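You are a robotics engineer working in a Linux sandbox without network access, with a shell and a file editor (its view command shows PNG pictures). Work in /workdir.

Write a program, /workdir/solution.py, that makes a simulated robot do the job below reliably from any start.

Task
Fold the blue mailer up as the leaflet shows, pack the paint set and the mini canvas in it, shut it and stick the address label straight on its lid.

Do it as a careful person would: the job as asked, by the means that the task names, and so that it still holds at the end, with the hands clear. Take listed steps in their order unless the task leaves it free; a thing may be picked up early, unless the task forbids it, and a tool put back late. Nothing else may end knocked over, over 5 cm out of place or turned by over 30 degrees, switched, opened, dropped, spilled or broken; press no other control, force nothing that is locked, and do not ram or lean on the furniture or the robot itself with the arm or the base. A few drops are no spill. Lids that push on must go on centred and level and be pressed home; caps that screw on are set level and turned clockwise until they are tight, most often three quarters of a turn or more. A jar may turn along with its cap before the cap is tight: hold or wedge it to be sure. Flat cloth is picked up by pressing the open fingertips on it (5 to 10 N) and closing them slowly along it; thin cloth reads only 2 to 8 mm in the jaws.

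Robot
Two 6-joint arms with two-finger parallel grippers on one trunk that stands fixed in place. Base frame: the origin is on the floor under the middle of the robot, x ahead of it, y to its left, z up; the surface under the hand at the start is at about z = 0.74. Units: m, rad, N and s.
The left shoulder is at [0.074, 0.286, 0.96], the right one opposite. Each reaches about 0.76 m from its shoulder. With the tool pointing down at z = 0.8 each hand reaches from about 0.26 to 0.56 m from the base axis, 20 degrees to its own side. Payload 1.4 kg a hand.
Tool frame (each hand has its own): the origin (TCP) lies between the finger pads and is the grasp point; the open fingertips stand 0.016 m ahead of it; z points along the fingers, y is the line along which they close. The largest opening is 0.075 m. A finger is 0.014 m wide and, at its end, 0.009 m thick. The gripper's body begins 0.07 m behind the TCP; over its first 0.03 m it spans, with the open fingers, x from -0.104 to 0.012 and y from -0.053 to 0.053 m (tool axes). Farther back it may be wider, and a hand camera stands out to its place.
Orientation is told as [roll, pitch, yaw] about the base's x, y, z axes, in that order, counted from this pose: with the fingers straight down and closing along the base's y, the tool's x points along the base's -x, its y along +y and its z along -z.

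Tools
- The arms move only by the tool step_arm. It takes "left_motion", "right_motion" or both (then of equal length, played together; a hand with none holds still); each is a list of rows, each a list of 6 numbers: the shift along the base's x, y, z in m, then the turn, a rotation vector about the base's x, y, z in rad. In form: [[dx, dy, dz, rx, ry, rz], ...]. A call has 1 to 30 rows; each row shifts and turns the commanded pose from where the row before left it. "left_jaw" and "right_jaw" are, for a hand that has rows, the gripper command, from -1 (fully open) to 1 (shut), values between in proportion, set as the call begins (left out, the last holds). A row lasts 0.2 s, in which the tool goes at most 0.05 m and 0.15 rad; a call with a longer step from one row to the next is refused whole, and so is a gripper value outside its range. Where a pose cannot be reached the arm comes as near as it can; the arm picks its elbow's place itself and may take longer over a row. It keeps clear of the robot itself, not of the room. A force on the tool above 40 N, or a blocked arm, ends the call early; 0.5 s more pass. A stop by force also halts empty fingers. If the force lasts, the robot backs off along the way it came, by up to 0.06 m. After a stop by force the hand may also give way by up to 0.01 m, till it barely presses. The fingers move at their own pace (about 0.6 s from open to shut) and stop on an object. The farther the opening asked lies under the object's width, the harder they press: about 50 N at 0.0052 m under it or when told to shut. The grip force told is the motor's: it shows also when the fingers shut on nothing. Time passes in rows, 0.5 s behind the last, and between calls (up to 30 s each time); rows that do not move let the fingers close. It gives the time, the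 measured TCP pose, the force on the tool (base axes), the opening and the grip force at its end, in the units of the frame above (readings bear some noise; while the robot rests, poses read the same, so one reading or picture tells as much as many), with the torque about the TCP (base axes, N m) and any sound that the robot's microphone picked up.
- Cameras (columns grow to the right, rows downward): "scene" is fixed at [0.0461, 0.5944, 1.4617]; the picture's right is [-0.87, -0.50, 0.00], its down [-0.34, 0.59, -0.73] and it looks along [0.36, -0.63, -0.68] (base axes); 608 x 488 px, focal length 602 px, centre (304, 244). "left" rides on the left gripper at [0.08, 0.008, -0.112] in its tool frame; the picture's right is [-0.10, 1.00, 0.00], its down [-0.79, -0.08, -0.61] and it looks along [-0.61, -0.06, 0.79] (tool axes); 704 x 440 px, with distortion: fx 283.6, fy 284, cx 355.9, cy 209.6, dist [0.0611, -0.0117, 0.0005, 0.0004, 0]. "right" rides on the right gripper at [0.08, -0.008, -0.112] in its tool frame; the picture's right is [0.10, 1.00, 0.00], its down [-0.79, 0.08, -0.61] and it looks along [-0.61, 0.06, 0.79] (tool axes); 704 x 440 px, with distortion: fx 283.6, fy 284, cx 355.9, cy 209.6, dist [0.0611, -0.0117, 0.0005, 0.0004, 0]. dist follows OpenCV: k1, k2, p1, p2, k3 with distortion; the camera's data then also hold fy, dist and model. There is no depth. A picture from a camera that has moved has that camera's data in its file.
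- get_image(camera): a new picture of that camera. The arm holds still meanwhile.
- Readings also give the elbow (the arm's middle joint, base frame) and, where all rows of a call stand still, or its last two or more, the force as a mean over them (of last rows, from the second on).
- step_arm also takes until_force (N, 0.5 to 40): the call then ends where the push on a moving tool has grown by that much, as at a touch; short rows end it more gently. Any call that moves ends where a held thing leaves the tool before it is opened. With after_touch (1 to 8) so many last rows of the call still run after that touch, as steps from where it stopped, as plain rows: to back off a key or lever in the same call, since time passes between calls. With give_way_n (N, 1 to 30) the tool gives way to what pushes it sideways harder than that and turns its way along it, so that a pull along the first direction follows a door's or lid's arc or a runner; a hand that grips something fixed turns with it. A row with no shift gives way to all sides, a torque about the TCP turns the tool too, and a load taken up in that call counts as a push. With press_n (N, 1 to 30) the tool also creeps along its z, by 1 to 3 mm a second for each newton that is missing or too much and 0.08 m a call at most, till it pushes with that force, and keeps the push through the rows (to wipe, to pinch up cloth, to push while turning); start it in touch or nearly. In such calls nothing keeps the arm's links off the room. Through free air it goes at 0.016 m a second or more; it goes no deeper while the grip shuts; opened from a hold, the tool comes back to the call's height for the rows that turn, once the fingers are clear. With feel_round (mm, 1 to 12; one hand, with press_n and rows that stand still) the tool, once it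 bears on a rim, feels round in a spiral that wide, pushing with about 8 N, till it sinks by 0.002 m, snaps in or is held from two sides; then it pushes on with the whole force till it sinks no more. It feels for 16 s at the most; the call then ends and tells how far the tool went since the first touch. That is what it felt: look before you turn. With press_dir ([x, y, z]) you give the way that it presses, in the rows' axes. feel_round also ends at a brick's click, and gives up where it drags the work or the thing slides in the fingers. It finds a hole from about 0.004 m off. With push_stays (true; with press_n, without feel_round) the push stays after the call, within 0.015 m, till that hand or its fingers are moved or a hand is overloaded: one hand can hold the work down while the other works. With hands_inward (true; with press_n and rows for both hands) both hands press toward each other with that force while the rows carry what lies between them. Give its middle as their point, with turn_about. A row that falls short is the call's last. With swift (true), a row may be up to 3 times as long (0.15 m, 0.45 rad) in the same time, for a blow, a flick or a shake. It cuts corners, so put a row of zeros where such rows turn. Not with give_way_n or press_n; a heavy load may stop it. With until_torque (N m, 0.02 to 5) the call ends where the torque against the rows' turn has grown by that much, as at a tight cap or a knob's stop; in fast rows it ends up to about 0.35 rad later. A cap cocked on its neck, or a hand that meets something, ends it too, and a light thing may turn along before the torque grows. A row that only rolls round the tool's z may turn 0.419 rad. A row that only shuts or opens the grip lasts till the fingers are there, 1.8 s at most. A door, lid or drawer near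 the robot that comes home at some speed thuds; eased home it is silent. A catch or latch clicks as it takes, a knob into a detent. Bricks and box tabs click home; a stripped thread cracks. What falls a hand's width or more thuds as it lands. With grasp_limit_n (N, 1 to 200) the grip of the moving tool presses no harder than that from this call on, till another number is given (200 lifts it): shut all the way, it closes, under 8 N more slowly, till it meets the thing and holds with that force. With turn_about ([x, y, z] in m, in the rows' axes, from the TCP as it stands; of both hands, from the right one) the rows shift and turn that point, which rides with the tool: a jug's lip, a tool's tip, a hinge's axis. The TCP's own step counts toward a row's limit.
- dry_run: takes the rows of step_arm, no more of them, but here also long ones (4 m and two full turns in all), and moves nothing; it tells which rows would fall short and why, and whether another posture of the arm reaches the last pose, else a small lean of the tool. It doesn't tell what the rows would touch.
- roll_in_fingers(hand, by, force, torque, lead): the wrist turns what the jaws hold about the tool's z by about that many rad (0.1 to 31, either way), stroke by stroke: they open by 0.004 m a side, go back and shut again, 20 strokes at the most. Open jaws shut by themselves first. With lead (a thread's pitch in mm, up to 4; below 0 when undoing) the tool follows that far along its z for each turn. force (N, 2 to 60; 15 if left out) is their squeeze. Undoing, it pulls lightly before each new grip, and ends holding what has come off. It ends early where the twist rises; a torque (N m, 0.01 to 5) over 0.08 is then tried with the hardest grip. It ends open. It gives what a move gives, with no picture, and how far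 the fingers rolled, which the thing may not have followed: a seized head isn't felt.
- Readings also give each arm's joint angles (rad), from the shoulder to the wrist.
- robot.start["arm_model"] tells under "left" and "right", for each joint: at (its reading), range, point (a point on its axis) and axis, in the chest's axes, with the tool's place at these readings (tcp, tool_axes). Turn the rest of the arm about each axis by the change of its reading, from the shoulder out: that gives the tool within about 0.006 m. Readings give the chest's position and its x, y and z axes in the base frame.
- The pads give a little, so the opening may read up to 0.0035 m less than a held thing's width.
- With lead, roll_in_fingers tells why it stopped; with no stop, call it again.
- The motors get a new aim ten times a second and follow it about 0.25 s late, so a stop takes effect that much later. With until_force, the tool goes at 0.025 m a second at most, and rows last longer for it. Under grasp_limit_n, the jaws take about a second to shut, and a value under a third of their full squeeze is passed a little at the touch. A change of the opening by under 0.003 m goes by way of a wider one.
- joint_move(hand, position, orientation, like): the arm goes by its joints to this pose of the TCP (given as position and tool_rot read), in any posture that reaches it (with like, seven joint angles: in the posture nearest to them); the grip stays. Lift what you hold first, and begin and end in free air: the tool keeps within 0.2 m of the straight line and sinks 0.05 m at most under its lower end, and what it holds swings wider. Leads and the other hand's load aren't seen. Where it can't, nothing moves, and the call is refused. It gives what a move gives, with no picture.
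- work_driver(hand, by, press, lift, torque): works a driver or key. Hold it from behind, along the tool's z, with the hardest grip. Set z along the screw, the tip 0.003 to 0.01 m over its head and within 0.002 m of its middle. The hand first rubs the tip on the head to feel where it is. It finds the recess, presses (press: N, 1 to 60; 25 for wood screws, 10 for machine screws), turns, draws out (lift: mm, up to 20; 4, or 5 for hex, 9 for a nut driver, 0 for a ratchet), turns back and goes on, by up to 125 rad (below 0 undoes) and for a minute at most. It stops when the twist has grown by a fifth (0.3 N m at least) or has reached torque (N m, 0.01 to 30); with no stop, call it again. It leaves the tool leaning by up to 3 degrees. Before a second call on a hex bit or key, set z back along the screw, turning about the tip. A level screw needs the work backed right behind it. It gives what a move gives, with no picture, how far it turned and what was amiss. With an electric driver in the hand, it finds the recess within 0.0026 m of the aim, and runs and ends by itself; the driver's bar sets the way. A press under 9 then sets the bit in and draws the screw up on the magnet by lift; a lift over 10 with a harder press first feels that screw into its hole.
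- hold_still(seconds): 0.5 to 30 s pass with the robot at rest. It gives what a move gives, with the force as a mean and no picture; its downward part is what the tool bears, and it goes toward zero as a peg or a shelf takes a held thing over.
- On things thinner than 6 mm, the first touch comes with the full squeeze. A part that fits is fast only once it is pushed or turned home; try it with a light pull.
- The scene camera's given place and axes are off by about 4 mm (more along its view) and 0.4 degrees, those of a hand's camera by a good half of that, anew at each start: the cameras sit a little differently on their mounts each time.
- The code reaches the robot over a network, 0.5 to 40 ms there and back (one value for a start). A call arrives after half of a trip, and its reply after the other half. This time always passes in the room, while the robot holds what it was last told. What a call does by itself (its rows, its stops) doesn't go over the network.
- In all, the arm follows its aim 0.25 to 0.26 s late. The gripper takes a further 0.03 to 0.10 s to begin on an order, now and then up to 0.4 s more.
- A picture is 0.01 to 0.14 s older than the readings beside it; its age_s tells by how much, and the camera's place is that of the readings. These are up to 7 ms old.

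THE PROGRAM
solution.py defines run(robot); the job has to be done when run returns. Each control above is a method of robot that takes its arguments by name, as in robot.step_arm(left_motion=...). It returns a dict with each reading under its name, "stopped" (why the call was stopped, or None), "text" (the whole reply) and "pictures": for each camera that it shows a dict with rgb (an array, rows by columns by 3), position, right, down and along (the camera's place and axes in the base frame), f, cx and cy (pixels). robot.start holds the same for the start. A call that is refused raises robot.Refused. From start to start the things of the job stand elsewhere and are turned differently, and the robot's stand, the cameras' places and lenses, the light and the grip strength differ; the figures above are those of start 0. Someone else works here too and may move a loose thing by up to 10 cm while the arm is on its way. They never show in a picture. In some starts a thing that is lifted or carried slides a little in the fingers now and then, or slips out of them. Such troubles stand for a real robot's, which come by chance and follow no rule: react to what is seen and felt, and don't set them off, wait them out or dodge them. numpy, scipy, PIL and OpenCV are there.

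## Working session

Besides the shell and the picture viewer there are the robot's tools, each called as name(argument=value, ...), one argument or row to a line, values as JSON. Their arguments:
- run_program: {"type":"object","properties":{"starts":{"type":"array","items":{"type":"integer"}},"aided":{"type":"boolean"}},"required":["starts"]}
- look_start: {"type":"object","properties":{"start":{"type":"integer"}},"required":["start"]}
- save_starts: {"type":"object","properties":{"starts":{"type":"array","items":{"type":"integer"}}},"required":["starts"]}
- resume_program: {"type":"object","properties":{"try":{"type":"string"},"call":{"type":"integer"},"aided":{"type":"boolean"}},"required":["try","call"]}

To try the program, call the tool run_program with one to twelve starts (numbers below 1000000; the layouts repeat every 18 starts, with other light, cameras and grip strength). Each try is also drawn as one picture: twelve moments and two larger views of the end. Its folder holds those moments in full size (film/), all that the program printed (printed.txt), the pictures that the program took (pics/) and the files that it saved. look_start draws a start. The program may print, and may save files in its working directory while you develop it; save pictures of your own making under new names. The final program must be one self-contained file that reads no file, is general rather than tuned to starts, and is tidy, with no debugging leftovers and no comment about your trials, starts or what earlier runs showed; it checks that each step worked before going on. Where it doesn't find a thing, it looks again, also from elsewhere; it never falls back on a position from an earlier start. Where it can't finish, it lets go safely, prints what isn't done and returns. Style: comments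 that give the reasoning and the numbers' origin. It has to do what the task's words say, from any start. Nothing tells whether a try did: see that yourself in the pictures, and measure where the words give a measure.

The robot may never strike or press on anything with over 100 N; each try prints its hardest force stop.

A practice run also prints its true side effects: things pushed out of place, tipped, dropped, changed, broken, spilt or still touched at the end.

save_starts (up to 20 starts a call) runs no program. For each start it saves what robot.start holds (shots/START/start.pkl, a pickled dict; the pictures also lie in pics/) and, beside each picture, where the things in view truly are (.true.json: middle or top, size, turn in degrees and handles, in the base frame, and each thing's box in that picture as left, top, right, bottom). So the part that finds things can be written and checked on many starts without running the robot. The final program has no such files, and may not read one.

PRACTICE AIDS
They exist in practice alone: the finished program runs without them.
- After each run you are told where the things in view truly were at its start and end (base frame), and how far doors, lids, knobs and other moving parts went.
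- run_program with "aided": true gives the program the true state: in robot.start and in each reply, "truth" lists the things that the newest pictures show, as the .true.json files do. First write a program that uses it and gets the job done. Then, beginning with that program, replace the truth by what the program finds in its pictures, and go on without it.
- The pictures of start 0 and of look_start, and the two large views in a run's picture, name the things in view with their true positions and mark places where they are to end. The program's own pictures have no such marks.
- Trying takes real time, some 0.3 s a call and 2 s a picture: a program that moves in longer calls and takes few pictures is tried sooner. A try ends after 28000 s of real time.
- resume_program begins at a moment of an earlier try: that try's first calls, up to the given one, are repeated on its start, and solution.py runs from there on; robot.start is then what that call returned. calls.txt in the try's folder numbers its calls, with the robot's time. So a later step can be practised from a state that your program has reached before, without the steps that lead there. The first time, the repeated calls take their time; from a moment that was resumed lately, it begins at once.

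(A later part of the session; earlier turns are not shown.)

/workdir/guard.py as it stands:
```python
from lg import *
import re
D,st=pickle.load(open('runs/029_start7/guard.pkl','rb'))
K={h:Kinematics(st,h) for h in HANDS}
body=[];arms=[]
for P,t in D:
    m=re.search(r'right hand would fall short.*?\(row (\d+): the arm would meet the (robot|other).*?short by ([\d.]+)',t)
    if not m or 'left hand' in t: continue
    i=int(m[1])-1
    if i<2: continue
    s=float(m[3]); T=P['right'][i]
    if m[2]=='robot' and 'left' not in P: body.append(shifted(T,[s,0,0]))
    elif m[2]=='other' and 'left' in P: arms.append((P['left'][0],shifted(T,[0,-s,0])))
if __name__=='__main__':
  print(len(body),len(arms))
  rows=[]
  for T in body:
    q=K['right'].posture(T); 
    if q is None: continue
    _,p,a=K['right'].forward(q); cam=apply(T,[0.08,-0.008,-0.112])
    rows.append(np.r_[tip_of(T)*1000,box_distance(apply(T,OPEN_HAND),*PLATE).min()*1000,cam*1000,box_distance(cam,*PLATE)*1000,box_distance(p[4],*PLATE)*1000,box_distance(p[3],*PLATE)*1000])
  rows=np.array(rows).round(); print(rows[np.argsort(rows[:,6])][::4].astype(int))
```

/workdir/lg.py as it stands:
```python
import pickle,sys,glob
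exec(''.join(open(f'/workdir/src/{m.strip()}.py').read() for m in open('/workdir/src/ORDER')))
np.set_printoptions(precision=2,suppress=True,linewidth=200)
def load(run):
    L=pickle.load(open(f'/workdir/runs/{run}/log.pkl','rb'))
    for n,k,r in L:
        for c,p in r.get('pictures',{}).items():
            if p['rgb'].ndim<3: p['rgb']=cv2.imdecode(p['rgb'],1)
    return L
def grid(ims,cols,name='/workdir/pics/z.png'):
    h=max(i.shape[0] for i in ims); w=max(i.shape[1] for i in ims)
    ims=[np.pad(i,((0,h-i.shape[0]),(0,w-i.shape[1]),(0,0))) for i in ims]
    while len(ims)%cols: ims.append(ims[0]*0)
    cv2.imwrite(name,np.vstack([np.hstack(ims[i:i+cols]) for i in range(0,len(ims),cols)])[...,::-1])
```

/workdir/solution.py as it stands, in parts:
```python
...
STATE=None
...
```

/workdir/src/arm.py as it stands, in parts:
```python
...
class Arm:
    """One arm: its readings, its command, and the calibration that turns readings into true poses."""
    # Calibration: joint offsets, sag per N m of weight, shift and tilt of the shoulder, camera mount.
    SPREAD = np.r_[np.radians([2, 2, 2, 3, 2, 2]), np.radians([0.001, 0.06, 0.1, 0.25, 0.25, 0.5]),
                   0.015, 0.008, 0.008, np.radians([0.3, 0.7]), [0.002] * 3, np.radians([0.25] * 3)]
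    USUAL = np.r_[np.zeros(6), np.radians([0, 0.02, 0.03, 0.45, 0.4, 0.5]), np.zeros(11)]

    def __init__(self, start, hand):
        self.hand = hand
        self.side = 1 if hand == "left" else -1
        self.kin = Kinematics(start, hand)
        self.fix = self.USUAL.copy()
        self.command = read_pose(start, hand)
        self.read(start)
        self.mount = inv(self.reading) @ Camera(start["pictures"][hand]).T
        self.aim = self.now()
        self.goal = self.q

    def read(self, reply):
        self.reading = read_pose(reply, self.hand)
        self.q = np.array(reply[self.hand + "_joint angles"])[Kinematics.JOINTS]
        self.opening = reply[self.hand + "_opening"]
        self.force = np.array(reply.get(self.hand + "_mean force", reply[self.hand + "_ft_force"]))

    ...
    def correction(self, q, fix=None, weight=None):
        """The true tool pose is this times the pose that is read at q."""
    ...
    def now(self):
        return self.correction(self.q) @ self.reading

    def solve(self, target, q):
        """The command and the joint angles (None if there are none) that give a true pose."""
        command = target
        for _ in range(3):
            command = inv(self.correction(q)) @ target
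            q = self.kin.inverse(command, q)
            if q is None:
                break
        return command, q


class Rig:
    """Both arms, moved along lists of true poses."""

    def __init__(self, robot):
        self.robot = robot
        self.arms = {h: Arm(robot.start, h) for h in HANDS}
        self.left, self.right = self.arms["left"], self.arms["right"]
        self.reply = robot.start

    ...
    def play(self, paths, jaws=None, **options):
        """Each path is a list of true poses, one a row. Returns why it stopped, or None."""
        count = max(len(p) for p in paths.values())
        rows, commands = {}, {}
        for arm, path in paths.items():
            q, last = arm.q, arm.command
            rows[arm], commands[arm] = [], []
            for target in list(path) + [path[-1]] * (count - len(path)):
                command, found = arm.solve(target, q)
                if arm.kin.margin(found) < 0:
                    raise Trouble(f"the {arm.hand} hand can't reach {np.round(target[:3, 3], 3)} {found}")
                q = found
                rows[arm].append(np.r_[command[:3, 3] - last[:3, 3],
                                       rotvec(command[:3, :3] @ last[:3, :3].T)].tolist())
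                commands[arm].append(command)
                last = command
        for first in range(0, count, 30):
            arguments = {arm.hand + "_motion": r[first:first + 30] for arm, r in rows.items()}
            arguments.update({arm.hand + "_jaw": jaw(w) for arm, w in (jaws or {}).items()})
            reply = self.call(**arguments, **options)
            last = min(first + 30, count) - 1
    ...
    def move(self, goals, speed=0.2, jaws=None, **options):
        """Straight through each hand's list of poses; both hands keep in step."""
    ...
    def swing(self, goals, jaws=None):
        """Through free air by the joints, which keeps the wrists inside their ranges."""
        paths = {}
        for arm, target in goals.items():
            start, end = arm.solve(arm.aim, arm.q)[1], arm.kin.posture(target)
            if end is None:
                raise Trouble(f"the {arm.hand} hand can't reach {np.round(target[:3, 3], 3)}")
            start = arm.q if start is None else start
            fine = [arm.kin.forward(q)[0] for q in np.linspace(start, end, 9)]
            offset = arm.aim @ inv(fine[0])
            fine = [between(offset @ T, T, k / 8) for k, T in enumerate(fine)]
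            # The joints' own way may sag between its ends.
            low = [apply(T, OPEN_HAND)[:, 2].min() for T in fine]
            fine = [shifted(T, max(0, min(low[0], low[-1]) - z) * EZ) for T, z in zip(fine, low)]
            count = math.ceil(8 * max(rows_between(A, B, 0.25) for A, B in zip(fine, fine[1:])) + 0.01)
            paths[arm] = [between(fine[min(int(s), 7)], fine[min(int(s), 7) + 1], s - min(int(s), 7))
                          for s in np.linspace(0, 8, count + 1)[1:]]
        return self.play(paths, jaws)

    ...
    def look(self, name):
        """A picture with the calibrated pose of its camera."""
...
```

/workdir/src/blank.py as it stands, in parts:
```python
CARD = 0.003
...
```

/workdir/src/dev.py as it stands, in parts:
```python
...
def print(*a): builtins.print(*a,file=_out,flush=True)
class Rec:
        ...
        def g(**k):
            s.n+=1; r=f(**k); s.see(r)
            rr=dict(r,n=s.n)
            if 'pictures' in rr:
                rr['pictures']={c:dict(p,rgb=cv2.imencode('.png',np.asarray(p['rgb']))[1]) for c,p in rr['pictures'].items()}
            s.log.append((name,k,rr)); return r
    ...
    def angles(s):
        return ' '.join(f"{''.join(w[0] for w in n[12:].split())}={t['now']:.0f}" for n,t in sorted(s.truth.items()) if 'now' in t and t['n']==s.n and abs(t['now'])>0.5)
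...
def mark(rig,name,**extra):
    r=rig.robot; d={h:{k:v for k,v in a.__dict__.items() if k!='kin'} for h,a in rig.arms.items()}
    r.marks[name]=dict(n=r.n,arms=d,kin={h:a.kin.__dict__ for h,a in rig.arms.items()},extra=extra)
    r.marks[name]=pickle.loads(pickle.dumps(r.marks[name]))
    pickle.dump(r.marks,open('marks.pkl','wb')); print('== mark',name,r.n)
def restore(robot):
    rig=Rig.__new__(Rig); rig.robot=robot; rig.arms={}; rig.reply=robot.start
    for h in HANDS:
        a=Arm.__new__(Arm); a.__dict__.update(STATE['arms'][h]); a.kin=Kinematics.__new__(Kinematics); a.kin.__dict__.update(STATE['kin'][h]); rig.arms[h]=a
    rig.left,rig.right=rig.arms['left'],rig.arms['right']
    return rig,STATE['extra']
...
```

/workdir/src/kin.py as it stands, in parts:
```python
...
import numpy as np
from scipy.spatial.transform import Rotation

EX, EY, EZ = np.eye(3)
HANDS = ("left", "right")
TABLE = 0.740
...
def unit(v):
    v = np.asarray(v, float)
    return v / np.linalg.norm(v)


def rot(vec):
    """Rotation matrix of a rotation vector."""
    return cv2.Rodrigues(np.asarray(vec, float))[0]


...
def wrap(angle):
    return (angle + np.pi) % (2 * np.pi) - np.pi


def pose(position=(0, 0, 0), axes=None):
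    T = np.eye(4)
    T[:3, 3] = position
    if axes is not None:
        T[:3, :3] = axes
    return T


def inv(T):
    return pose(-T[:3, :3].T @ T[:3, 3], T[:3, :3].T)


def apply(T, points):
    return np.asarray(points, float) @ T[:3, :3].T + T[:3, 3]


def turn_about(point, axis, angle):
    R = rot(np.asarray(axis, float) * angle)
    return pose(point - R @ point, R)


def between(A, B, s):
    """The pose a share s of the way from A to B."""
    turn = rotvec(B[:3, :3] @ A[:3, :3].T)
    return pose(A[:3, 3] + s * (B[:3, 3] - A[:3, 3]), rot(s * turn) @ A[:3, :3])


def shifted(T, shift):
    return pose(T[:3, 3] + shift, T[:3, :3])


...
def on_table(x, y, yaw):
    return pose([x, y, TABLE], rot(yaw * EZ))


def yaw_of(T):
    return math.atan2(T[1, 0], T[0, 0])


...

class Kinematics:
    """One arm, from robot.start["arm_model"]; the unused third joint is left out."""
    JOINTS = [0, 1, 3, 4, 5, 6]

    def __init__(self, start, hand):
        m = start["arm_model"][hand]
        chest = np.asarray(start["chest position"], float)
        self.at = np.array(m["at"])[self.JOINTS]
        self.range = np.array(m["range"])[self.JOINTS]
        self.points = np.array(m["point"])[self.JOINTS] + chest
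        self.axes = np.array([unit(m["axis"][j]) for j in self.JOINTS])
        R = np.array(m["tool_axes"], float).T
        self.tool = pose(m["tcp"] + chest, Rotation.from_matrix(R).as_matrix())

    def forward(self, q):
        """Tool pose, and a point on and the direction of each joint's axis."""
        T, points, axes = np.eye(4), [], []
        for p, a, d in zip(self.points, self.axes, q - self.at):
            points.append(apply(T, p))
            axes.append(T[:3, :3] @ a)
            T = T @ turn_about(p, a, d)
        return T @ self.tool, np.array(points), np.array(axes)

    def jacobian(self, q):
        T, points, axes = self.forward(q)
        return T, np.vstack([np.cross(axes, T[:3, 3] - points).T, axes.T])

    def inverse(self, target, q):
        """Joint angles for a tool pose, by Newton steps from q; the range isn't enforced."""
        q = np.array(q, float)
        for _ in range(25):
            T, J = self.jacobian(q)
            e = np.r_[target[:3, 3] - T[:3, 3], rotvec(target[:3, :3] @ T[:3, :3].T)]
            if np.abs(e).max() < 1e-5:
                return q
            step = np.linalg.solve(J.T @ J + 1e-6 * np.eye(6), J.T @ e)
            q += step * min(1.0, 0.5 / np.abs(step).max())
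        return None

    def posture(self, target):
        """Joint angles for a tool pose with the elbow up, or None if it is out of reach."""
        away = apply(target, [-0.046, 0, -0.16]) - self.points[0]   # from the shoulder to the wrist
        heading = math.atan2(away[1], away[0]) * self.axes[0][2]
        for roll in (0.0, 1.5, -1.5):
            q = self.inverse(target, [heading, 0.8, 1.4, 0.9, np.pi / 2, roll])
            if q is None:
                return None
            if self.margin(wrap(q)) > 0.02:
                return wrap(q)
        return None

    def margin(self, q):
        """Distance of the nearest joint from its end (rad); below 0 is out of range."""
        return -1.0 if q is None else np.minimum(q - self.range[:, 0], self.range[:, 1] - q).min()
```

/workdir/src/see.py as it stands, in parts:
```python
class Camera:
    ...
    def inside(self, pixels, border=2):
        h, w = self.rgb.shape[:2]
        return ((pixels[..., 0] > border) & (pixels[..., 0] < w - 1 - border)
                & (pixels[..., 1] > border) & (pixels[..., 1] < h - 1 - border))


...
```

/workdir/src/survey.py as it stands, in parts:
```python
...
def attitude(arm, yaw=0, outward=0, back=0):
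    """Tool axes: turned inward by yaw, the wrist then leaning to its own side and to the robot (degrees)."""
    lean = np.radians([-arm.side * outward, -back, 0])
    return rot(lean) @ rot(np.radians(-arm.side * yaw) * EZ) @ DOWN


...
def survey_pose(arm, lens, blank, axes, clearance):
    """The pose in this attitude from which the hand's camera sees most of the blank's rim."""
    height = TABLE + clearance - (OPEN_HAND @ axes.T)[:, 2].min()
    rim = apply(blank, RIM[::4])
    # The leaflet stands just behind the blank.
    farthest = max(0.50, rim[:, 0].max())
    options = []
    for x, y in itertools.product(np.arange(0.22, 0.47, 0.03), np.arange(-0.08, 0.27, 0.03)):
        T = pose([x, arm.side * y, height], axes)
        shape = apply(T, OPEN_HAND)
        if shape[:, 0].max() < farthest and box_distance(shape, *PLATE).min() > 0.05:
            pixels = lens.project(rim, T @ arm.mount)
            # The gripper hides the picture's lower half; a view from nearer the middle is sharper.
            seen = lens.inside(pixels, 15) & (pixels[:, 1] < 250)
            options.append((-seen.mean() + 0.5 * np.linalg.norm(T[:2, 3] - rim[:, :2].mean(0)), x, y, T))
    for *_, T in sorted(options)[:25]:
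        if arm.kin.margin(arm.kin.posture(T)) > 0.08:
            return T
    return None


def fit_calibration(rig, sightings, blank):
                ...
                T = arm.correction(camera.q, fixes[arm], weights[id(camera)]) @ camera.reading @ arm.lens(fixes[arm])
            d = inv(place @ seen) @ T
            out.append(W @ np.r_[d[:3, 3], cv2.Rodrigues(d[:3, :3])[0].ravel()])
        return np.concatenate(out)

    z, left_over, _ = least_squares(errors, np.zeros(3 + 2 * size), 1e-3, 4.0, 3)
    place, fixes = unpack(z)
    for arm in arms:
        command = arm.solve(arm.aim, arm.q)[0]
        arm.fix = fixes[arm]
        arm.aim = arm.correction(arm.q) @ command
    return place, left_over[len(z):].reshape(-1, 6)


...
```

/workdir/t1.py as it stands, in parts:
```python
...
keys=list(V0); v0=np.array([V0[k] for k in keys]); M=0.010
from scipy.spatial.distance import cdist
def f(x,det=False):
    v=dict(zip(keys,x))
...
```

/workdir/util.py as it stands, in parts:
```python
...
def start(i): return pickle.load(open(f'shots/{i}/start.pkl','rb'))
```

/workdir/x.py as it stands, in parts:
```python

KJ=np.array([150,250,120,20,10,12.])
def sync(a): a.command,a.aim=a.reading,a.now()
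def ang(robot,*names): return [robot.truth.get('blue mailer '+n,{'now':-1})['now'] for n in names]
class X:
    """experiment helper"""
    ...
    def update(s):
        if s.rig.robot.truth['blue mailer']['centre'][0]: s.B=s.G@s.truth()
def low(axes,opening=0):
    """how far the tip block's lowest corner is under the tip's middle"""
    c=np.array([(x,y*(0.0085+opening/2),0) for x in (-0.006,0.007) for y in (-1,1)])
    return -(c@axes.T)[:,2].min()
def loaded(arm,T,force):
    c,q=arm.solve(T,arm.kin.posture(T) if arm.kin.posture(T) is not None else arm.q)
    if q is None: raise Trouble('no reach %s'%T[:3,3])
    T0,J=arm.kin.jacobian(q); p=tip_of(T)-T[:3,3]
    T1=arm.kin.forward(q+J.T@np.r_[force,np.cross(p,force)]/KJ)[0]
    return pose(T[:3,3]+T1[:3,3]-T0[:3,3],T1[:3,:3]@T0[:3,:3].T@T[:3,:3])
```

```bash
cd /workdir; cat > src/hand.py <<'E'


TIP = 0.0135   # from the TCP to where the fingertips touch


def tool(tip, along, across):
    """The tool pose that has its fingertips at tip, points along one direction and closes across another."""
    z = unit(along)
    y = unit(across - z * (np.asarray(across, float) @ z))
    return pose(np.asarray(tip, float) - TIP * z, np.c_[np.cross(y, z), y, z])


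def tip_of(T):
    return apply(T, [0, 0, TIP])


def with_tip(tip, axes):
    return pose(np.asarray(tip, float) - TIP * axes[:, 2], axes)


def hand_shape(opening):
    """Balls (x, y, z, radius) that cover the fingers, the gripper's body, the wrist and the camera; tool axes."""
    # A finger is a triangle, flat on the tool's +x side and sloping away on the other: x, z and its thickness.
    edge = [(0.005, TIP - 0.002, 0.004), (-0.004, TIP - 0.002, 0.004), (-0.053, -0.039, 0.016),
            (-0.083, -0.048, 0.02), (-0.083, -0.06, 0.02), (0.005, -0.06, 0.02)]
    rim = np.vstack([np.linspace(a, b, n, endpoint=False)
                     for a, b, n in zip(edge, edge[1:] + edge[:1], (1, 7, 2, 1, 4, 7))])
    fingers = [(x, side * (opening / 2 + 0.002 + out * thick), z, 0.002)
               for x, z, thick in rim for side in (-1, 1) for out in (0, 1)]
    body = [(*p, 0.007) for p in itertools.product(np.linspace(-0.086, 0, 5), np.linspace(-0.045, 0.045, 6),
                                                   (-0.068, -0.09))]
    wrist = [(-0.046, 0, z, 0.03) for z in (-0.115, -0.14, -0.165)]
    stalk = [(x, 0, -0.128, 0.007) for x in np.arange(-0.01, 0.08, 0.015)]
    return np.array(fingers + body + wrist + stalk + [(0.088, 0, -0.121, 0.017)])


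SHUT_HAND = hand_shape(0.0)
OPEN_HAND = hand_shape(0.075)


def placed(T, balls):
    return np.c_[apply(T, balls[:, :3]), balls[:, 3]]


def box_distance(points, T, half):
    """Distance of each point from a box; below 0 inside."""
    d = np.abs(apply(inv(T), points)) - half
    return np.linalg.norm(np.maximum(d, 0), axis=-1) + np.minimum(d.max(-1), 0)


def gap_to_box(balls, T, half):
    return (box_distance(balls[:, :3], T, half) - balls[:, 3]).min()


def gap_between(a, b):
    return (cdist(a[:, :3], b[:, :3]) - a[:, 3:] - b[:, 3]).min()


# The shelf that the arms stand on, with the margin that the robot keeps from it.
PLATE = pose([0.0, 0.0, 0.826]), np.array([0.166, 0.43, 0.034])
E
python3 - <<'E'
import re
s=open('/workdir/src/kin.py').read()
s=s.replace("from scipy.spatial.transform import Rotation","from scipy.spatial.distance import cdist\nfrom scipy.spatial.transform import Rotation")
s=s.replace('''    def margin(self, q):''','''    def shape(self, q, hand):
        """Balls that cover the hand, the wrist's motors and the forearm."""
        T, points, _ = self.forward(q)
        wrist = apply(T, [-0.046, 0, -0.16])
        # The radii include the margin that the robot keeps between its arms.
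        links = [(*(wrist + 0.064 * unit(points[4] - wrist)), 0.042), (*points[3], 0.045)]
        links += [(*p, 0.036) for p in np.linspace(points[3], points[2], 6)[1:]]
        return np.vstack([placed(T, hand), links])

    def margin(self, q):''')
open('/workdir/src/kin.py','w').write(s)
s=open('/workdir/src/arm.py').read()
s=s.replace("apply(T, OPEN_HAND)[:, 2].min()","apply(T, OPEN_HAND[:, :3])[:, 2].min()")
open('/workdir/src/arm.py','w').write(s)
s=open('/workdir/src/survey.py').read()
s=s.replace("(OPEN_HAND @ axes.T)[:, 2].min()","(OPEN_HAND[:, :3] @ axes.T)[:, 2].min()").replace("shape = apply(T, OPEN_HAND)","shape = placed(T, OPEN_HAND)").replace("box_distance(shape, *PLATE).min() > 0.05","gap_to_box(shape, *PLATE) > 0.04")
open('/workdir/src/survey.py','w').write(s)
E
cat > t3.py <<'E'
from guard import *
Bd,Ar=pickle.load(open('/tmp/g.pkl','rb'))
r=[gap_to_box(K['right'].shape(x[3],OPEN_HAND),*PLATE) for x in Bd if tip_of(x[0])[1]>-0.22]
print(np.percentile(r,[0,5,25,50,75,90,95,100])*1000)
r=[gap_between(K['left'].shape(a[3],OPEN_HAND),K['right'].shape(b[3],OPEN_HAND)) for a,b in Ar]
print(np.percentile(r,[0,5,25,50,75,90,95,100])*1000, len(OPEN_HAND))
E
python3 t3.py; ./o 028
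```

```text
[-13.04 -10.2   -4.27  -0.5    1.75   5.41  11.67  36.86]
[-27.13 -11.54  -6.37  -3.68   3.34   9.4   12.68  31.29] 158
## runs/028_start10
Traceback (most recent call last):
  File "solution.py", line 677, in run
    try: main(rec)
         ~~~~^^^^^
  File "solution.py", line 732, in main
    cage(on_table(0.36,-0.09,0),2,0.06)
    ~~~~^^^^^^^^^^^^^^^^^^^^^^^^^^^^^^^
  File "solution.py", line 729, in cage
    s=rig.move({a:g[a][2:-1] for a in g},speed=speed,**opt); o+=[z(),L.force.round(0),R.force.round(0),s]
  File "solution.py", line 370, in move
    return self.play(paths, jaws, **options)
           ~~~~~~~~~^^^^^^^^^^^^^^^^^^^^^^^^
  File "solution.py", line 356, in play
    raise Trouble(next(l for l in reply["text"].splitlines() if "out of reach" in l))
<run_path>.Trouble: left hand out of reach, approached as far as the arm can: row 10 (row 10: the arm would meet the robot's body; short by 0.006 m and 0.0 rad)
```

```bash
cd /workdir; python3 - <<'E'
from lg import *
for s in (0,5):
  st=pickle.load(open(f'shots/{s}/start.pkl','rb'))
  np.set_printoptions(precision=4)
  for h in HANDS:
    k=Kinematics(st,h); print(h,k.at,'\n',k.range.T)
    n=k.axes[1]; r=np.cross(n,EZ)
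    print(((k.points-k.points[0])@np.c_[r,n,EZ]).T); print((k.axes@np.c_[r,n,EZ]).T)
    print(apply(inv(k.tool),k.points[3:]), k.axes[3:]@k.tool[:3,:3])
E
```

```text
left [0.7836 0.3274 1.4162 1.3908 1.5694 0.7791] 
 [[-2.5831 -1.5359  0.0349 -1.5359  0.0349 -2.0595]
 [ 3.0194  2.0595  3.0543  1.5359  3.1067  2.0595]]
[[ 0.      0.0199  0.1049  0.3566  0.3966  0.3574]
 [ 0.     -0.     -0.      0.     -0.0001 -0.0001]
 [ 0.      0.0409  0.2909  0.3078  0.2341  0.1985]]
[[ 0.      0.      0.      0.      1.     -0.0071]
 [ 0.      1.      1.      1.      0.      0.0014]
 [-1.      0.      0.      0.      0.0071  1.    ]]
[[-0.044  -0.     -0.2402]
 [-0.0721 -0.0278 -0.1662]
 [-0.044   0.     -0.1309]] [[-0.7027  0.7115 -0.0013]
 [-0.7115 -0.7027  0.0001]
 [-0.     -0.     -1.    ]]
right [0.4588 0.1333 1.5903 1.4134 1.5633 0.4543] 
 [[-2.5831 -1.5359  0.0349 -1.5359  0.0349 -2.0595]
 [ 3.0194  2.0595  3.0543  1.5359  3.1067  2.0595]]
[[ 0.      0.02    0.0551  0.3064  0.3462  0.3068]
 [ 0.      0.0001 -0.      0.     -0.      0.0002]
 [ 0.      0.0409  0.3026  0.3246  0.2507  0.2153]]
[[ 0.     -0.     -0.     -0.     -1.      0.0046]
 [ 0.      1.      1.      1.     -0.      0.0074]
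 [ 1.      0.      0.      0.     -0.0045 -1.    ]]
[[-0.0438  0.0005 -0.2404]
 [-0.0795  0.0173 -0.1663]
 [-0.044  -0.0001 -0.1311]] [[ 0.4389  0.8985  0.0075]
 [ 0.8986 -0.4389 -0.0001]
 [-0.     -0.      1.    ]]
left [0.4194 0.0743 1.5882 1.4779 1.5652 0.414 ] 
 [[-2.5831 -1.5359  0.0349 -1.5359  0.0349 -2.0595]
 [ 3.0194  2.0595  3.0543  1.5359  3.1067  2.0595]]
[[ 0.      0.0201  0.0395  0.289   0.3287  0.2891]
 [ 0.     -0.     -0.     -0.      0.     -0.0002]
 [ 0.      0.0409  0.3042  0.3415  0.2675  0.2322]]
[[ 0.     -0.     -0.     -0.      1.     -0.0011]
 [ 0.      1.      1.      1.     -0.      0.0055]
 [-1.      0.      0.      0.      0.0011  1.    ]]
[[-0.0438 -0.0004 -0.2404]
 [-0.0802 -0.0159 -0.1663]
 [-0.0439  0.     -0.1311]] [[-0.4022  0.9155 -0.0055]
 [-0.9155 -0.4022  0.    ]
 [ 0.      0.     -1.    ]]
right [0.5758 0.3346 1.5273 1.2819 1.567  0.5707] 
 [[-2.5831 -1.5359  0.0349 -1.5359  0.0349 -2.0595]
 [ 3.0194  2.0595  3.0543  1.5359  3.1067  2.0595]]
[[ 0.      0.02    0.1067  0.3586  0.3979  0.3583]
 [ 0.     -0.      0.     -0.     -0.      0.0001]
 [ 0.      0.0409  0.2903  0.2774  0.2034  0.1681]]
[[ 0.     -0.     -0.     -0.     -1.     -0.0021]
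 [ 0.      1.      1.      1.      0.      0.0039]
 [ 1.      0.      0.      0.      0.0021 -1.    ]]
[[-0.0439  0.0002 -0.2403]
 [-0.0773  0.0213 -0.1664]
 [-0.044  -0.     -0.131 ]] [[ 0.5403  0.8415  0.0039]
 [ 0.8415 -0.5403  0.    ]
 [-0.      0.      1.    ]]
```

```bash
cd /workdir; python3 - <<'E'
s=open('/workdir/src/kin.py').read()
i=s.index('class Kinematics')
s=s[:i]+'''class Kinematics:
    """One arm, from robot.start["arm_model"]; the unused third joint is left out."""
    JOINTS = [0, 1, 3, 4, 5, 6]
    # From the model: where the last two axes cross (tool axes), and the three links in the arm's plane.
    WRIST = np.array([-0.044, 0.0, -0.1663])
    UPPER_ARM, FOREARM, WRIST_LINK = 0.264, 0.2523, 0.074

    def __init__(self, start, hand):
        m = start["arm_model"][hand]
        chest = np.asarray(start["chest position"], float)
        self.at = np.array(m["at"])[self.JOINTS]
        self.range = np.array(m["range"])[self.JOINTS]
        self.points = np.array(m["point"])[self.JOINTS] + chest
        self.axes = np.array([unit(m["axis"][j]) for j in self.JOINTS])
        R = np.array(m["tool_axes"], float).T
        self.tool = pose(m["tcp"] + chest, Rotation.from_matrix(R).as_matrix())
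        self.zero, _, outward = self.layout(self.tool)
        self.sense = np.sign([self.axes[0, 2], 1, 1, 1, self.axes[4] @ outward, self.axes[5] @ R[:, 2]])

    def forward(self, q):
        """Tool pose, and a point on and the direction of each joint's axis."""
        T, points, axes = np.eye(4), [], []
        for p, a, d in zip(self.points, self.axes, q - self.at):
            points.append(apply(T, p))
            axes.append(T[:3, :3] @ a)
            T = T @ turn_about(p, a, d)
        return T @ self.tool, np.array(points), np.array(axes)

    def jacobian(self, q):
        T, points, axes = self.forward(q)
        return T, np.vstack([np.cross(axes, T[:3, 3] - points).T, axes.T])

    def layout(self, T):
        """The arm for a tool pose, elbow up: its bends (NaN if too far), its joints' places, the fifth axis."""
        wrist = apply(T, self.WRIST)
        away = wrist - self.points[0]
        heading = math.atan2(away[1], away[0])
        radial, normal = rot(heading * EZ).T[:2]
        x, z = T[:3, 0], T[:3, 2]
        outward = unit(cross(z, normal))
        pitch_joint = wrist + self.WRIST_LINK * cross(outward, normal)
        span = pitch_joint - self.points[0] - 0.02 * radial - 0.041 * EZ
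        length, rise = np.linalg.norm(span), math.atan2(span[2], span @ radial)
        a, b = self.UPPER_ARM, self.FOREARM
        if length >= a + b:
            return np.full(6, np.nan), (wrist, pitch_joint, pitch_joint), outward
        upper = rise + math.acos((length ** 2 + a ** 2 - b ** 2) / (2 * length * a))
        fore = rise - math.acos((length ** 2 + b ** 2 - a ** 2) / (2 * length * b))
        pitch = math.atan2(outward[2], outward @ radial)
        roll = math.atan2(cross(x, outward) @ z, -x @ outward)
        bends = np.array([heading, -upper, upper - fore, fore - pitch, math.asin(z @ normal), roll])
        elbow = pitch_joint - b * (math.cos(fore) * radial + math.sin(fore) * EZ)
        return bends, (wrist, pitch_joint, elbow), outward

    def posture(self, T):
        """Joint angles for a tool pose; the ranges aren't enforced."""
        return self.at + self.sense * (self.layout(T)[0] - self.zero)

    def margin(self, q):
        """Distance of the nearest joint from its end (rad); below 0 is out of range."""
        # A nearly straight elbow can't be steered, so its range counts as shorter.
        return np.nan_to_num(min(np.minimum(q - self.range[:, 0], self.range[:, 1] - q).min(), q[2] - 0.3), nan=-1)

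    def shape(self, T, hand):
        """Balls that cover the hand, the wrist's motors and the forearm."""
        _, (wrist, pitch_joint, elbow), outward = self.layout(T)
        # The radii include the margin that the robot keeps between its arms.
        links = [(*(wrist + 0.064 * outward), 0.042), (*pitch_joint, 0.045)]
        links += [(*(pitch_joint + s * (elbow - pitch_joint)), 0.036) for s in (0.2, 0.4, 0.6, 0.8, 1.0)]
        return np.vstack([placed(T, hand), links])
'''
s=s.replace('''def rot(vec):''','''def cross(a, b):
    """np.cross for one pair, many times faster."""
    return np.array([a[1] * b[2] - a[2] * b[1], a[2] * b[0] - a[0] * b[2], a[0] * b[1] - a[1] * b[0]])


def rot(vec):''')
open('/workdir/src/kin.py','w').write(s)
E
cat > t3.py <<'E'
from lg import *
st=pickle.load(open('shots/0/start.pkl','rb'))
rng=np.random.default_rng(0)
np.set_printoptions(precision=3)
for h in HANDS:
    k=Kinematics(st,h); print(k.zero,k.at,k.sense)
    for i in range(4):
        q=np.array([0.5,1,1.2,0.8,1.57,0])+rng.normal(size=6)*0.4; T=k.forward(q)[0]; print(q,k.posture(T)-q)
t=time.time()
for i in range(1000): k.posture(T)
print(time.time()-t)
L=load('027_start10'); print(min(r[h+'_joint angles'][3] for n,k,r in L for h in HANDS if h+'_joint angles' in r))
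E
python3 t3.py
```

```text
[-0.784 -1.244  1.177  0.06  -0.001 -0.779] [0.784 0.327 1.416 1.391 1.569 0.779] [-1.  1.  1.  1.  1. -1.]
[0.55  0.947 1.456 0.842 1.356 0.145] [-0.  0.  0. -0. -0. -0.]
[1.022 1.379 0.919 0.294 1.321 0.017] [-0.    -0.     0.001 -0.001 -0.    -0.   ]
[-0.43   0.912  0.702  0.507  1.352 -0.127] [-0.    -0.001  0.003 -0.002 -0.    -0.   ]
[0.665 1.417 1.149 1.347 1.304 0.141] [-0.  0. -0. -0. -0. -0.]
[ 0.459 -1.438  1.351  0.082  0.007  0.454] [0.459 0.133 1.59  1.413 1.563 0.454] [ 1.  1.  1.  1. -1.  1.]
[0.861 1.038 0.903 0.431 1.387 0.088] [-0.  0. -0.  0.  0. -0.]
[0.096 0.916 1.136 1.016 1.656 0.142] [-0.  0. -0. -0.  0. -0.]
[0.238 0.948 1.514 1.397 1.066 0.606] [-0.     0.    -0.001  0.    -0.    -0.   ]
[1.038 1.313 1.306 0.674 2.153 0.784] [-0.     0.001 -0.001  0.    -0.    -0.   ]
0.1107947826385498
0.562
```

```bash
cd /workdir; python3 - <<'E'
s=open('/workdir/src/arm.py').read()
old=s[s.index('    def solve(self, target, q):'):s.index('class Rig')]
s=s.replace(old,'''    def solve(self, target):
        """The command and the joint angles that give a true pose."""
        command, q = target, self.q
        for _ in range(3):
            command = inv(self.correction(q)) @ target
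            found = self.kin.posture(command)
            q = q if np.isnan(found).any() else found
        return command, found

    def loaded(self, T, force):
        """Where to aim so that the fingertips stand at T while they push with this force."""
        q = self.solve(T)[1]
        if np.isnan(q).any():
            return T
        free, J = self.kin.jacobian(q)
        bent = self.kin.forward(q + J.T @ np.r_[force, cross(TIP * T[:3, 2], force)] / self.STIFFNESS)[0]
        return pose(T[:3, 3] + bent[:3, 3] - free[:3, 3], bent[:3, :3] @ free[:3, :3].T @ T[:3, :3])

    def room(self, T, hand=SHUT_HAND):
        """How far a pose is from the joints' ends (0.1 m for a radian) and from the robot's body."""
        margin = self.kin.margin(self.kin.posture(T))
        return 0.1 * margin if margin < 0 else min(0.1 * margin, gap_to_box(self.kin.shape(T, hand), *PLATE))


''')
s=s.replace('''    def __init__(self, start, hand):
        self.hand = hand''','''    STIFFNESS = np.array([150, 250, 120, 20, 10, 12.0])   # N m a radian, from pressing on the table

    def __init__(self, start, hand):
        self.hand = hand''').replace("np.zeros(11)]\n\n    STIFF","np.zeros(11)]\n    STIFF")
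s=s.replace("        self.goal = self.q\n","")
s=s.replace("q, last = arm.q, arm.command","last = arm.command").replace("arm.solve(target, q)","arm.solve(target)").replace("                q = found\n","")
s=s.replace("if arm.kin.margin(found) < 0:","if arm.kin.margin(found) < -0.02:")
s=s.replace('''arm.solve(arm.aim, arm.q)[1], arm.kin.posture(target)
            if end is None:''','''arm.kin.posture(arm.aim), arm.kin.posture(target)
            if arm.kin.margin(end) < 0:''').replace("start = arm.q if start is None else start","start = arm.q if np.isnan(start).any() else start")
open('/workdir/src/arm.py','w').write(s)
s=open('/workdir/src/survey.py').read()
s=s.replace("arm.solve(arm.aim, arm.q)","arm.solve(arm.aim)")
open('/workdir/src/survey.py','w').write(s)
s=open('/workdir/x.py').read()
s=s[:s.index('def loaded')].replace("KJ=np.array([150,250,120,20,10,12.])\n","")
open('/workdir/x.py','w').write(s)
s=open('/workdir/src/dev.py').read()
s=s.replace("a.kin.__dict__.update(STATE['kin'][h]); rig.arms[h]=a","k=a.kin; k.__dict__.update(STATE['kin'][h]); rig.arms[h]=a\n        k.zero,_,o=k.layout(k.tool); k.sense=np.sign([k.axes[0,2],1,1,1,k.axes[4]@o,k.axes[5]@k.tool[:3,2]])")
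open('/workdir/src/dev.py','w').write(s)
E
cat > src/mailer.py <<'E'


def box_corners(u0, u1, v0, v1):
    return [(u0, v0), (u1, v0), (u1, v1), (u0, v1)]


def make_panels():
    """name: (parent, a point on the crease, the way from the crease into the panel, outline), on the flat blank (m).

    The sizes were measured on pictures of the blank. A name's second part is the side: 1 right, -1 left.
    """
    tuck = [(73.6, 203), (73.7, 235), (71, 243), (66.3, 249.3), (59.6, 253.5), (52, 255.3)]
    front = [(85, -49), (85, -108.2), (10, -108.2), (7, -101)]
    table = {"floor": (None, (0, 0), (0, 1), box_corners(-88.4, 88.4, -49, 49)),
             "front": ("floor", (0, -49), (0, -1), [(-u, v) for u, v in front] + [(0, -98)] + front[::-1]),
             "back": ("floor", (0, 49), (0, 1), box_corners(-85, 85, 49, 108.2)),
             "lid": ("back", (0, 108.2), (0, 1), box_corners(-78.5, 78.5, 108.2, 203)),
             "tuck": ("lid", (0, 203), (0, 1), tuck + [(-u, v) for u, v in tuck[::-1]])}
    ear = [(85, 52), (128, 52), (131, 55), (131, 89.8), (105.6, 104.4), (85, 105.6)]
    wing = [(77, 109.5), (90, 113.2), (103, 121.2), (116, 134.3), (128, 150), (128, 177.4), (77, 196)]
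    for s in (1, -1):
        sides = {"front ear": ("front", 85, [(u, -v) for u, v in ear[::-1]]),
                 "back ear": ("back", 85, ear),
                 "wing": ("lid", 77, wing),
                 "outer": ("floor", 88.4, box_corners(88.4, 147.3, -50.3, 50.3)),
                 "top": (("outer", s), 147.3, box_corners(147.3, 154.1, -46, 46)),
                 "inner": (("top", s), 154.1, [(154.1, -46), (212, -43), (212, 43), (154.1, 46)])}
        for name, (parent, crease, outline) in sides.items():
            table[name, s] = (parent, (s * crease, 0), (s, 0), [(s * u, v) for u, v in outline[::s]])
    return {name: (parent, np.array([*at, 500 * CARD]) / 1000, np.array([*way, 0.0]), np.array(outline) / 1000)
            for name, (parent, at, way, outline) in table.items()}


PANELS = make_panels()


class Mailer:
    """Where the floor lies and how far each crease is folded (degrees; 0 flat, 90 as in the shut box)."""

    def __init__(self, T, angles=None):
        self.T = T
        self.angles = {name: 0.0 for name in PANELS} | (angles or {})

    def folded(self, angles):
        return Mailer(self.T, self.angles | angles)

    def frame(self, name):
        """The pose that takes a panel's points from the flat blank to where they are now."""
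        parent, at, way, _ = PANELS[name]
        if parent is None:
            return self.T
        return self.frame(parent) @ turn_about(at, cross(way, EZ), math.radians(self.angles[name]))

    def at(self, name, u, v, w=1.5):
        """A point given in mm on the flat blank; w is 0 on the outer face and 3 on the inner."""
        return apply(self.frame(name), np.array([u, v, w]) / 1000)

    def way(self, name, u, v, w):
        return self.frame(name)[:3, :3] @ unit([u, v, w])

    def gap(self, balls, name):
        """The distance between some balls and a panel."""
        p = apply(inv(self.frame(name)), balls[:, :3])
        a = PANELS[name][3]
        edge = np.roll(a, -1, 0) - a
        d = p[:, None, :2] - a
        along = np.clip((d * edge).sum(-1) / (edge * edge).sum(-1), 0, 1)
        beside = np.linalg.norm(d - along[..., None] * edge, axis=-1).min(1)
        crossings = ((d[..., 1] < 0) != (d[..., 1] < edge[:, 1])) & (
            (d[..., 0] * edge[:, 1] - d[..., 1] * edge[:, 0]) * edge[:, 1] < 0)
        beside[crossings.sum(1) % 2 == 1] = 0
        return (np.hypot(beside, p[:, 2] - CARD / 2) - CARD / 2 - balls[:, 3]).min()
E
echo -e "kin\nsee\nhand\narm\nblank\nsurvey\nmailer" > src/ORDER
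cat > e24.py <<'E'
def main(robot):
    rig,ex=restore(robot); L,R=rig.left,rig.right
    x=X(rig,ex['B']); x.G=ex['G']
    def cage(target,depth,speed,**opt):
        B0=x.B; g={}; pre={}
        for a,p,d in ((L,(-0.074,0.198),(-.6,.8)),(R,(0.131,-0.050),(.707,-.707))):
            def path(A): return [with_tip(apply(between(B0,target,s),[*(np.array(p)+out*np.array(d)),low(A)-depth/1000]),A) for s,out in [(0,0.024)]+[(s,0.006) for s in np.linspace(0,1,7)]+[(1,0.022)]]
            for k in [(0,0,0),(0,0,8),(0,8,15),(45,0,0),(-45,0,0),(0,15,25)]:
                P=path(attitude(a,*k))
                if min(a.room(T) for T in P)>0.015: break
            else: print('none',a.hand)
            g[a]=P; print(k,end=' ') if 0 else None
        rig.swing({a:shifted(g[a][0],0.05*EZ) for a in g},jaws={L:0,R:0})
        rig.move({a:shifted(g[a][0],0.012*EZ) for a in g}); rig.move({a:g[a][:2] for a in g},speed=0.05)
        z=lambda:np.array([(tip_of(a.now())[2]-low(a.now()[:3,:3])-TABLE)*1000 for a in g])
        o=[z(),L.force.round(0),R.force.round(0)]
        s=rig.move({a:g[a][2:-1] for a in g},speed=speed,**opt); o+=[z(),L.force.round(0),R.force.round(0),s]
        rig.move({a:[shifted(g[a][-1],0.006*EZ),shifted(g[a][-1],0.05*EZ)] for a in g}); rig.look('scene'); x.update()
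        print(depth,speed,opt,*o,'err',(x.B[:2,3]-target[:2,3])*1000,round(np.degrees(wrap(yaw_of(x.B)-yaw_of(target))),1))
    cage(on_table(0.36,-0.09,0),2,0.06)
    cage(on_table(0.36,-0.07,np.radians(30)),2,0.06)
    cage(on_table(0.36,-0.10,np.radians(-20)),3,0.1)
    cage(on_table(0.36,-0.07,np.radians(30)),1,0.1)
    cage(on_table(0.35,-0.05,0),2,0.1)
    mark(rig,'a',B=x.B,G=x.G); print(x.B[:2,3],np.degrees(yaw_of(x.B)))
E
./b e24 027_start10 cal
```

```text
resume 027_start10 61
```

resume_program(
  try="027_start10",
  call=61,
  aided=true,
)

```text
start 10: the program ran to its end; ended at 87 s after 8 calls; force stops 0; side effects: none; picture: runs/030_start10/film.png
truly, at the start (base frame, m): blue mailer middle [0.41, -0.138, 0.742], turned -11.0 degrees; paint set middle [0.496, -0.4, 0.749], turned 36.0 degrees; blue mailer inside top [0.411, -0.134, 0.743], turned -11.0 degrees; mini canvas middle [0.255, -0.41, 0.748], turned 147.0 degrees; address label middle [0.353, 0.245, 0.815], turned -90.0 degrees; blue mailer left back ear middle [0.32, -0.042, 0.742], turned to -0.0 degrees (shut 90.0, open 0.0); blue mailer left front ear middle [0.291, -0.193, 0.742], turned to -0.0 degrees (shut 90.0, open 0.0); blue mailer left lid wing middle [0.343, 0.033, 0.742], turned to -0.0 degrees (shut 90.0, open 0.0); blue mailer left wall top middle [0.262, -0.109, 0.742], turned to -0.0 degrees (shut 90.0, open 0.0); blue mailer left inner wall middle [0.23, -0.103, 0.742], turned to -0.0 degrees (shut 90.0, open 0.0); blue mailer left outer wall middle [0.294, -0.116, 0.742], turned to -0.0 degrees (shut 90.0, open 0.0); blue mailer front wall middle [0.395, -0.215, 0.742], turned to -0.0 degrees (shut 90.0, open 0.0); blue mailer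 back wall middle [0.425, -0.061, 0.742], turned to -0.0 degrees (shut 90.0, open 0.0); blue mailer lid middle [0.44, 0.014, 0.742], turned to -0.0 degrees (shut 90.0, open 0.0); blue mailer tuck flap middle [0.454, 0.086, 0.742], turned to 0.0 degrees (shut 90.0, open 0.0); blue mailer right front ear middle [0.499, -0.234, 0.742], turned to -0.0 degrees (shut 90.0, open 0.0)
truly, at the end (base frame, m): blue mailer middle [0.376, -0.102, 0.742], turned -2.0 degrees; paint set middle [0.496, -0.4, 0.749], turned 36.0 degrees; blue mailer inside top [0.376, -0.098, 0.743], turned -2.0 degrees; mini canvas middle [0.255, -0.41, 0.748], turned 147.0 degrees; address label middle [0.353, 0.245, 0.815], turned -90.0 degrees; blue mailer right front ear middle [0.479, -0.183, 0.742], turned to 0.1 degrees (shut 90.0, open 0.0); blue mailer right wall top middle [0.526, -0.108, 0.742], turned to 0.1 degrees (shut 90.0, open 0.0); blue mailer right outer wall middle [0.494, -0.107, 0.742], turned to -0.0 degrees (shut 90.0, open 0.0); blue mailer right inner wall middle [0.558, -0.109, 0.742], turned to 0.0 degrees (shut 90.0, open 0.0); blue mailer left lid wing middle [0.283, 0.056, 0.742], turned to 0.0 degrees (shut 90.0, open 0.0); blue mailer tuck flap middle [0.384, 0.126, 0.742], turned to 0.0 degrees (shut 90.0, open 0.0); blue mailer lid middle [0.381, 0.053, 0.742], turned to -0.0 degrees (shut 90.0, open 0.0); blue mailer front wall middle [0.373, -0.181, 0.742], turned to -0.0 degrees (shut 90.0, open 0.0); blue mailer right back ear middle [0.485, -0.029, 0.742], turned to 0.0 degrees (shut 90.0, open 0.0); blue mailer left back ear middle [0.272, -0.022, 0.742], turned to 0.0 degrees (shut 90.0, open 0.0); label feeder middle [0.401, 0.245, 0.777], turned -90.0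 degrees
truly, parts that move: blue mailer left back ear turns from 90 (shut) to 0 (open) degrees: -0 at the start, -0 to -0 on the way, 0 at the end; blue mailer left front ear turns from 90 (shut) to 0 (open) degrees: -0 at the start, -0 to -0 on the way, -0 at the end; blue mailer left lid wing turns from 90 (shut) to 0 (open) degrees: -0 at the start, -0 to -0 on the way, 0 at the end; blue mailer left wall top turns from 90 (shut) to 0 (open) degrees: -0 at the start, -0 to -0 on the way, -0 at the end; blue mailer left inner wall turns from 90 (shut) to 0 (open) degrees: -0 at the start, -0 to -0 on the way, -0 at the end; blue mailer left outer wall turns from 90 (shut) to 0 (open) degrees: -0 at the start, -0 to -0 on the way, -0 at the end; blue mailer front wall turns from 90 (shut) to 0 (open) degrees: -0 at the start, -0 to 0.1 on the way, -0 at the end; blue mailer back wall turns from 90 (shut) to 0 (open) degrees: -0 at the start, -0 to -0 on the way, -0 at the end
EXC
```

```bash
cd /workdir; ./o
```

```text
## runs/030_start10
2 0.06 {} [-0.97  0.99] [-3.  5.  5.] [ 9. -4.  4.] [-2.56  0.52] [ 7. -2. 10.] [10. -6.  3.] None err [19.19 -8.64] -1.7
none left
Traceback (most recent call last):
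  File "solution.py", line 799, in run
    try: main(rec)
         ~~~~^^^^^
  File "solution.py", line 848, in main
    cage(on_table(0.36,-0.07,np.radians(30)),2,0.06)
    ~~~~^^^^^^^^^^^^^^^^^^^^^^^^^^^^^^^^^^^^^^^^^^^^
  File "solution.py", line 841, in cage
    rig.move({a:shifted(g[a][0],0.012*EZ) for a in g}); rig.move({a:g[a][:2] for a in g},speed=0.05)
    ~~~~~~~~^^^^^^^^^^^^^^^^^^^^^^^^^^^^^^^^^^^^^^^^^^
  File "solution.py", line 419, in move
    return self.play(paths, jaws, **options)
           ~~~~~~~~~^^^^^^^^^^^^^^^^^^^^^^^^
  File "solution.py", line 405, in play
    raise Trouble(next(l for l in reply["text"].splitlines() if "out of reach" in l))
<run_path>.Trouble: left hand out of reach, approached as far as the arm can: row 1 (row 1: the arm would meet the robot's body; short by 0.033 m and 0.0 rad)
```

```bash
cd /workdir; ls old; cat e20.py e21.py; grep -l -i "friction\|lift" old/e*.py
```

```text
arm.py
blank.py
cal1.py
cal2.py
dev.py
e10.py
e11.py
e12.py
e13.py
e14.py
e15.py
e16.py
e17.py
e8.py
e9.py
exp1.py
exp10.py
exp11.py
exp12.py
exp13.py
exp14.py
exp15.py
exp16.py
exp17.py
exp2.py
exp3.py
exp4.py
exp5.py
exp6.py
exp7.py
exp8.py
exp9.py
kin.py
see.py
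def main(robot):
    rig=Rig(robot); t=time.process_time()
    B,S=calibrate(rig); print('cpu',time.process_time()-t)
    x=X(rig,B); x.show('cal'); x.tie(); print('gauge',(B[:3,3]-x.truth()[:3,3])*1000,np.degrees(yaw_of(x.G)))
    for a in rig.arms.values(): f=a.fix; print('dq',np.degrees(f[:6]),'sag',np.degrees(f[6:12]),'base',f[12:15]*1000,np.degrees(f[15:17]),'cam',f[17:20]*1000,np.degrees(f[20:]))
    mark(rig,'cal',B=B,G=x.G)
    for a in rig.arms.values():
        for ang_ in ((0,0,0),(0,35,0),(45,0,25)):
            A=attitude(a,*ang_); low=((SHUT_HAND-[0,0,TIP])@A.T)[:,2].min(); P=apply(B,[0,0,0.003-low])
            rig.swing({a:with_tip(P+0.12*EZ,A)},jaws={a:0}); rig.move({a:with_tip(P+0.012*EZ,A)})
            o=[]
            for dz in (4,0,-4,-8):
                rig.move({a:[with_tip(P+dz/1000*EZ,A)]*2},speed=0.03); o.append(((tip_of(a.now())-P)[2]*1000).round(1)); o.append(a.force[2].round(0))
            print(a.hand,ang_,np.array(o))
            rig.move({a:with_tip(P+0.12*EZ,A)})
        rig.swing({a:parked(a)})
def main(robot):
    rig=Rig(robot); L,R=rig.left,rig.right
    B,S=calibrate(rig)
    x=X(rig,B); x.show('cal'); x.tie()
    mark(rig,'cal',B=B,G=x.G)
    def drag(d,turn,press,speed,lean=25,w=0,back=0,yaw=0):
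        c=apply(x.B,[0,0.05,0.003]); B0=x.B; g={}; up={}; 
        for a in (L,R):
            A=attitude(a,yaw,lean,back); P=[]
            for s in np.linspace(0,1,5):
                p=c+rot(EZ*turn*(s-.5))@EY*0.075*a.side+s*np.array([*d,0])
                P.append(with_tip(p+(low(A,w)-press/2000)*EZ,A))
            g[a]=P
        rig.swing({a:shifted(g[a][0],0.06*EZ) for a in g},jaws={L:w,R:w})
        rig.move({a:shifted(g[a][0],0.012*EZ) for a in g}); rig.move({a:[g[a][0]]*2 for a in g},speed=0.05)
        t0=[tip_of(a.now()) for a in g]; f0=[a.force[2] for a in g]
        rig.move({a:g[a][1:] for a in g},speed=speed)
        t1=[tip_of(a.now()) for a in g]; f1=[a.force for a in g]
        rig.move({a:shifted(g[a][-1],0.06*EZ) for a in g}); rig.look('scene'); x.update()
        dc=(apply(x.B,[0,0.05,0])-apply(B0,[0,0.05,0]))[:2]*1000
        print(d,turn,press,speed,lean,w,back,'z',np.array([t0[0][2],t0[1][2]])*1000-743-np.array([low(attitude(a,yaw,lean,back),w) for a in g])*1000,np.array(f0).round(0),'fing',(np.mean(t1,0)-np.mean(t0,0))[:2]*1000,'blank',dc,round(np.degrees(wrap(yaw_of(x.B)-yaw_of(B0))),1),f1[0].round(0),f1[1].round(0))
    drag((-0.06,0.05),0,10,0.05)
    drag((0.0,-0.05),0,5,0.05)
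    drag((0.0,0.05),0,18,0.05)
    drag((0.0,-0.05),0,10,0.15)
    drag((0.0,0.05),0,10,0.015)
    drag((0,0),0.7,10,0.05)
    drag((0,0),-0.7,10,0.05,lean=0)
    drag((0,0),0.7,10,0.05,lean=0,back=20)
    drag((0,0),-0.5,10,0.05,lean=0,w=0.02)
    drag((-0.03,0),0,10,0.05,lean=0,w=0.02,back=20)
    mark(rig,'a',B=x.B,G=x.G); print(x.B[:2,3],np.degrees(yaw_of(x.B)))
old/exp6.py
```

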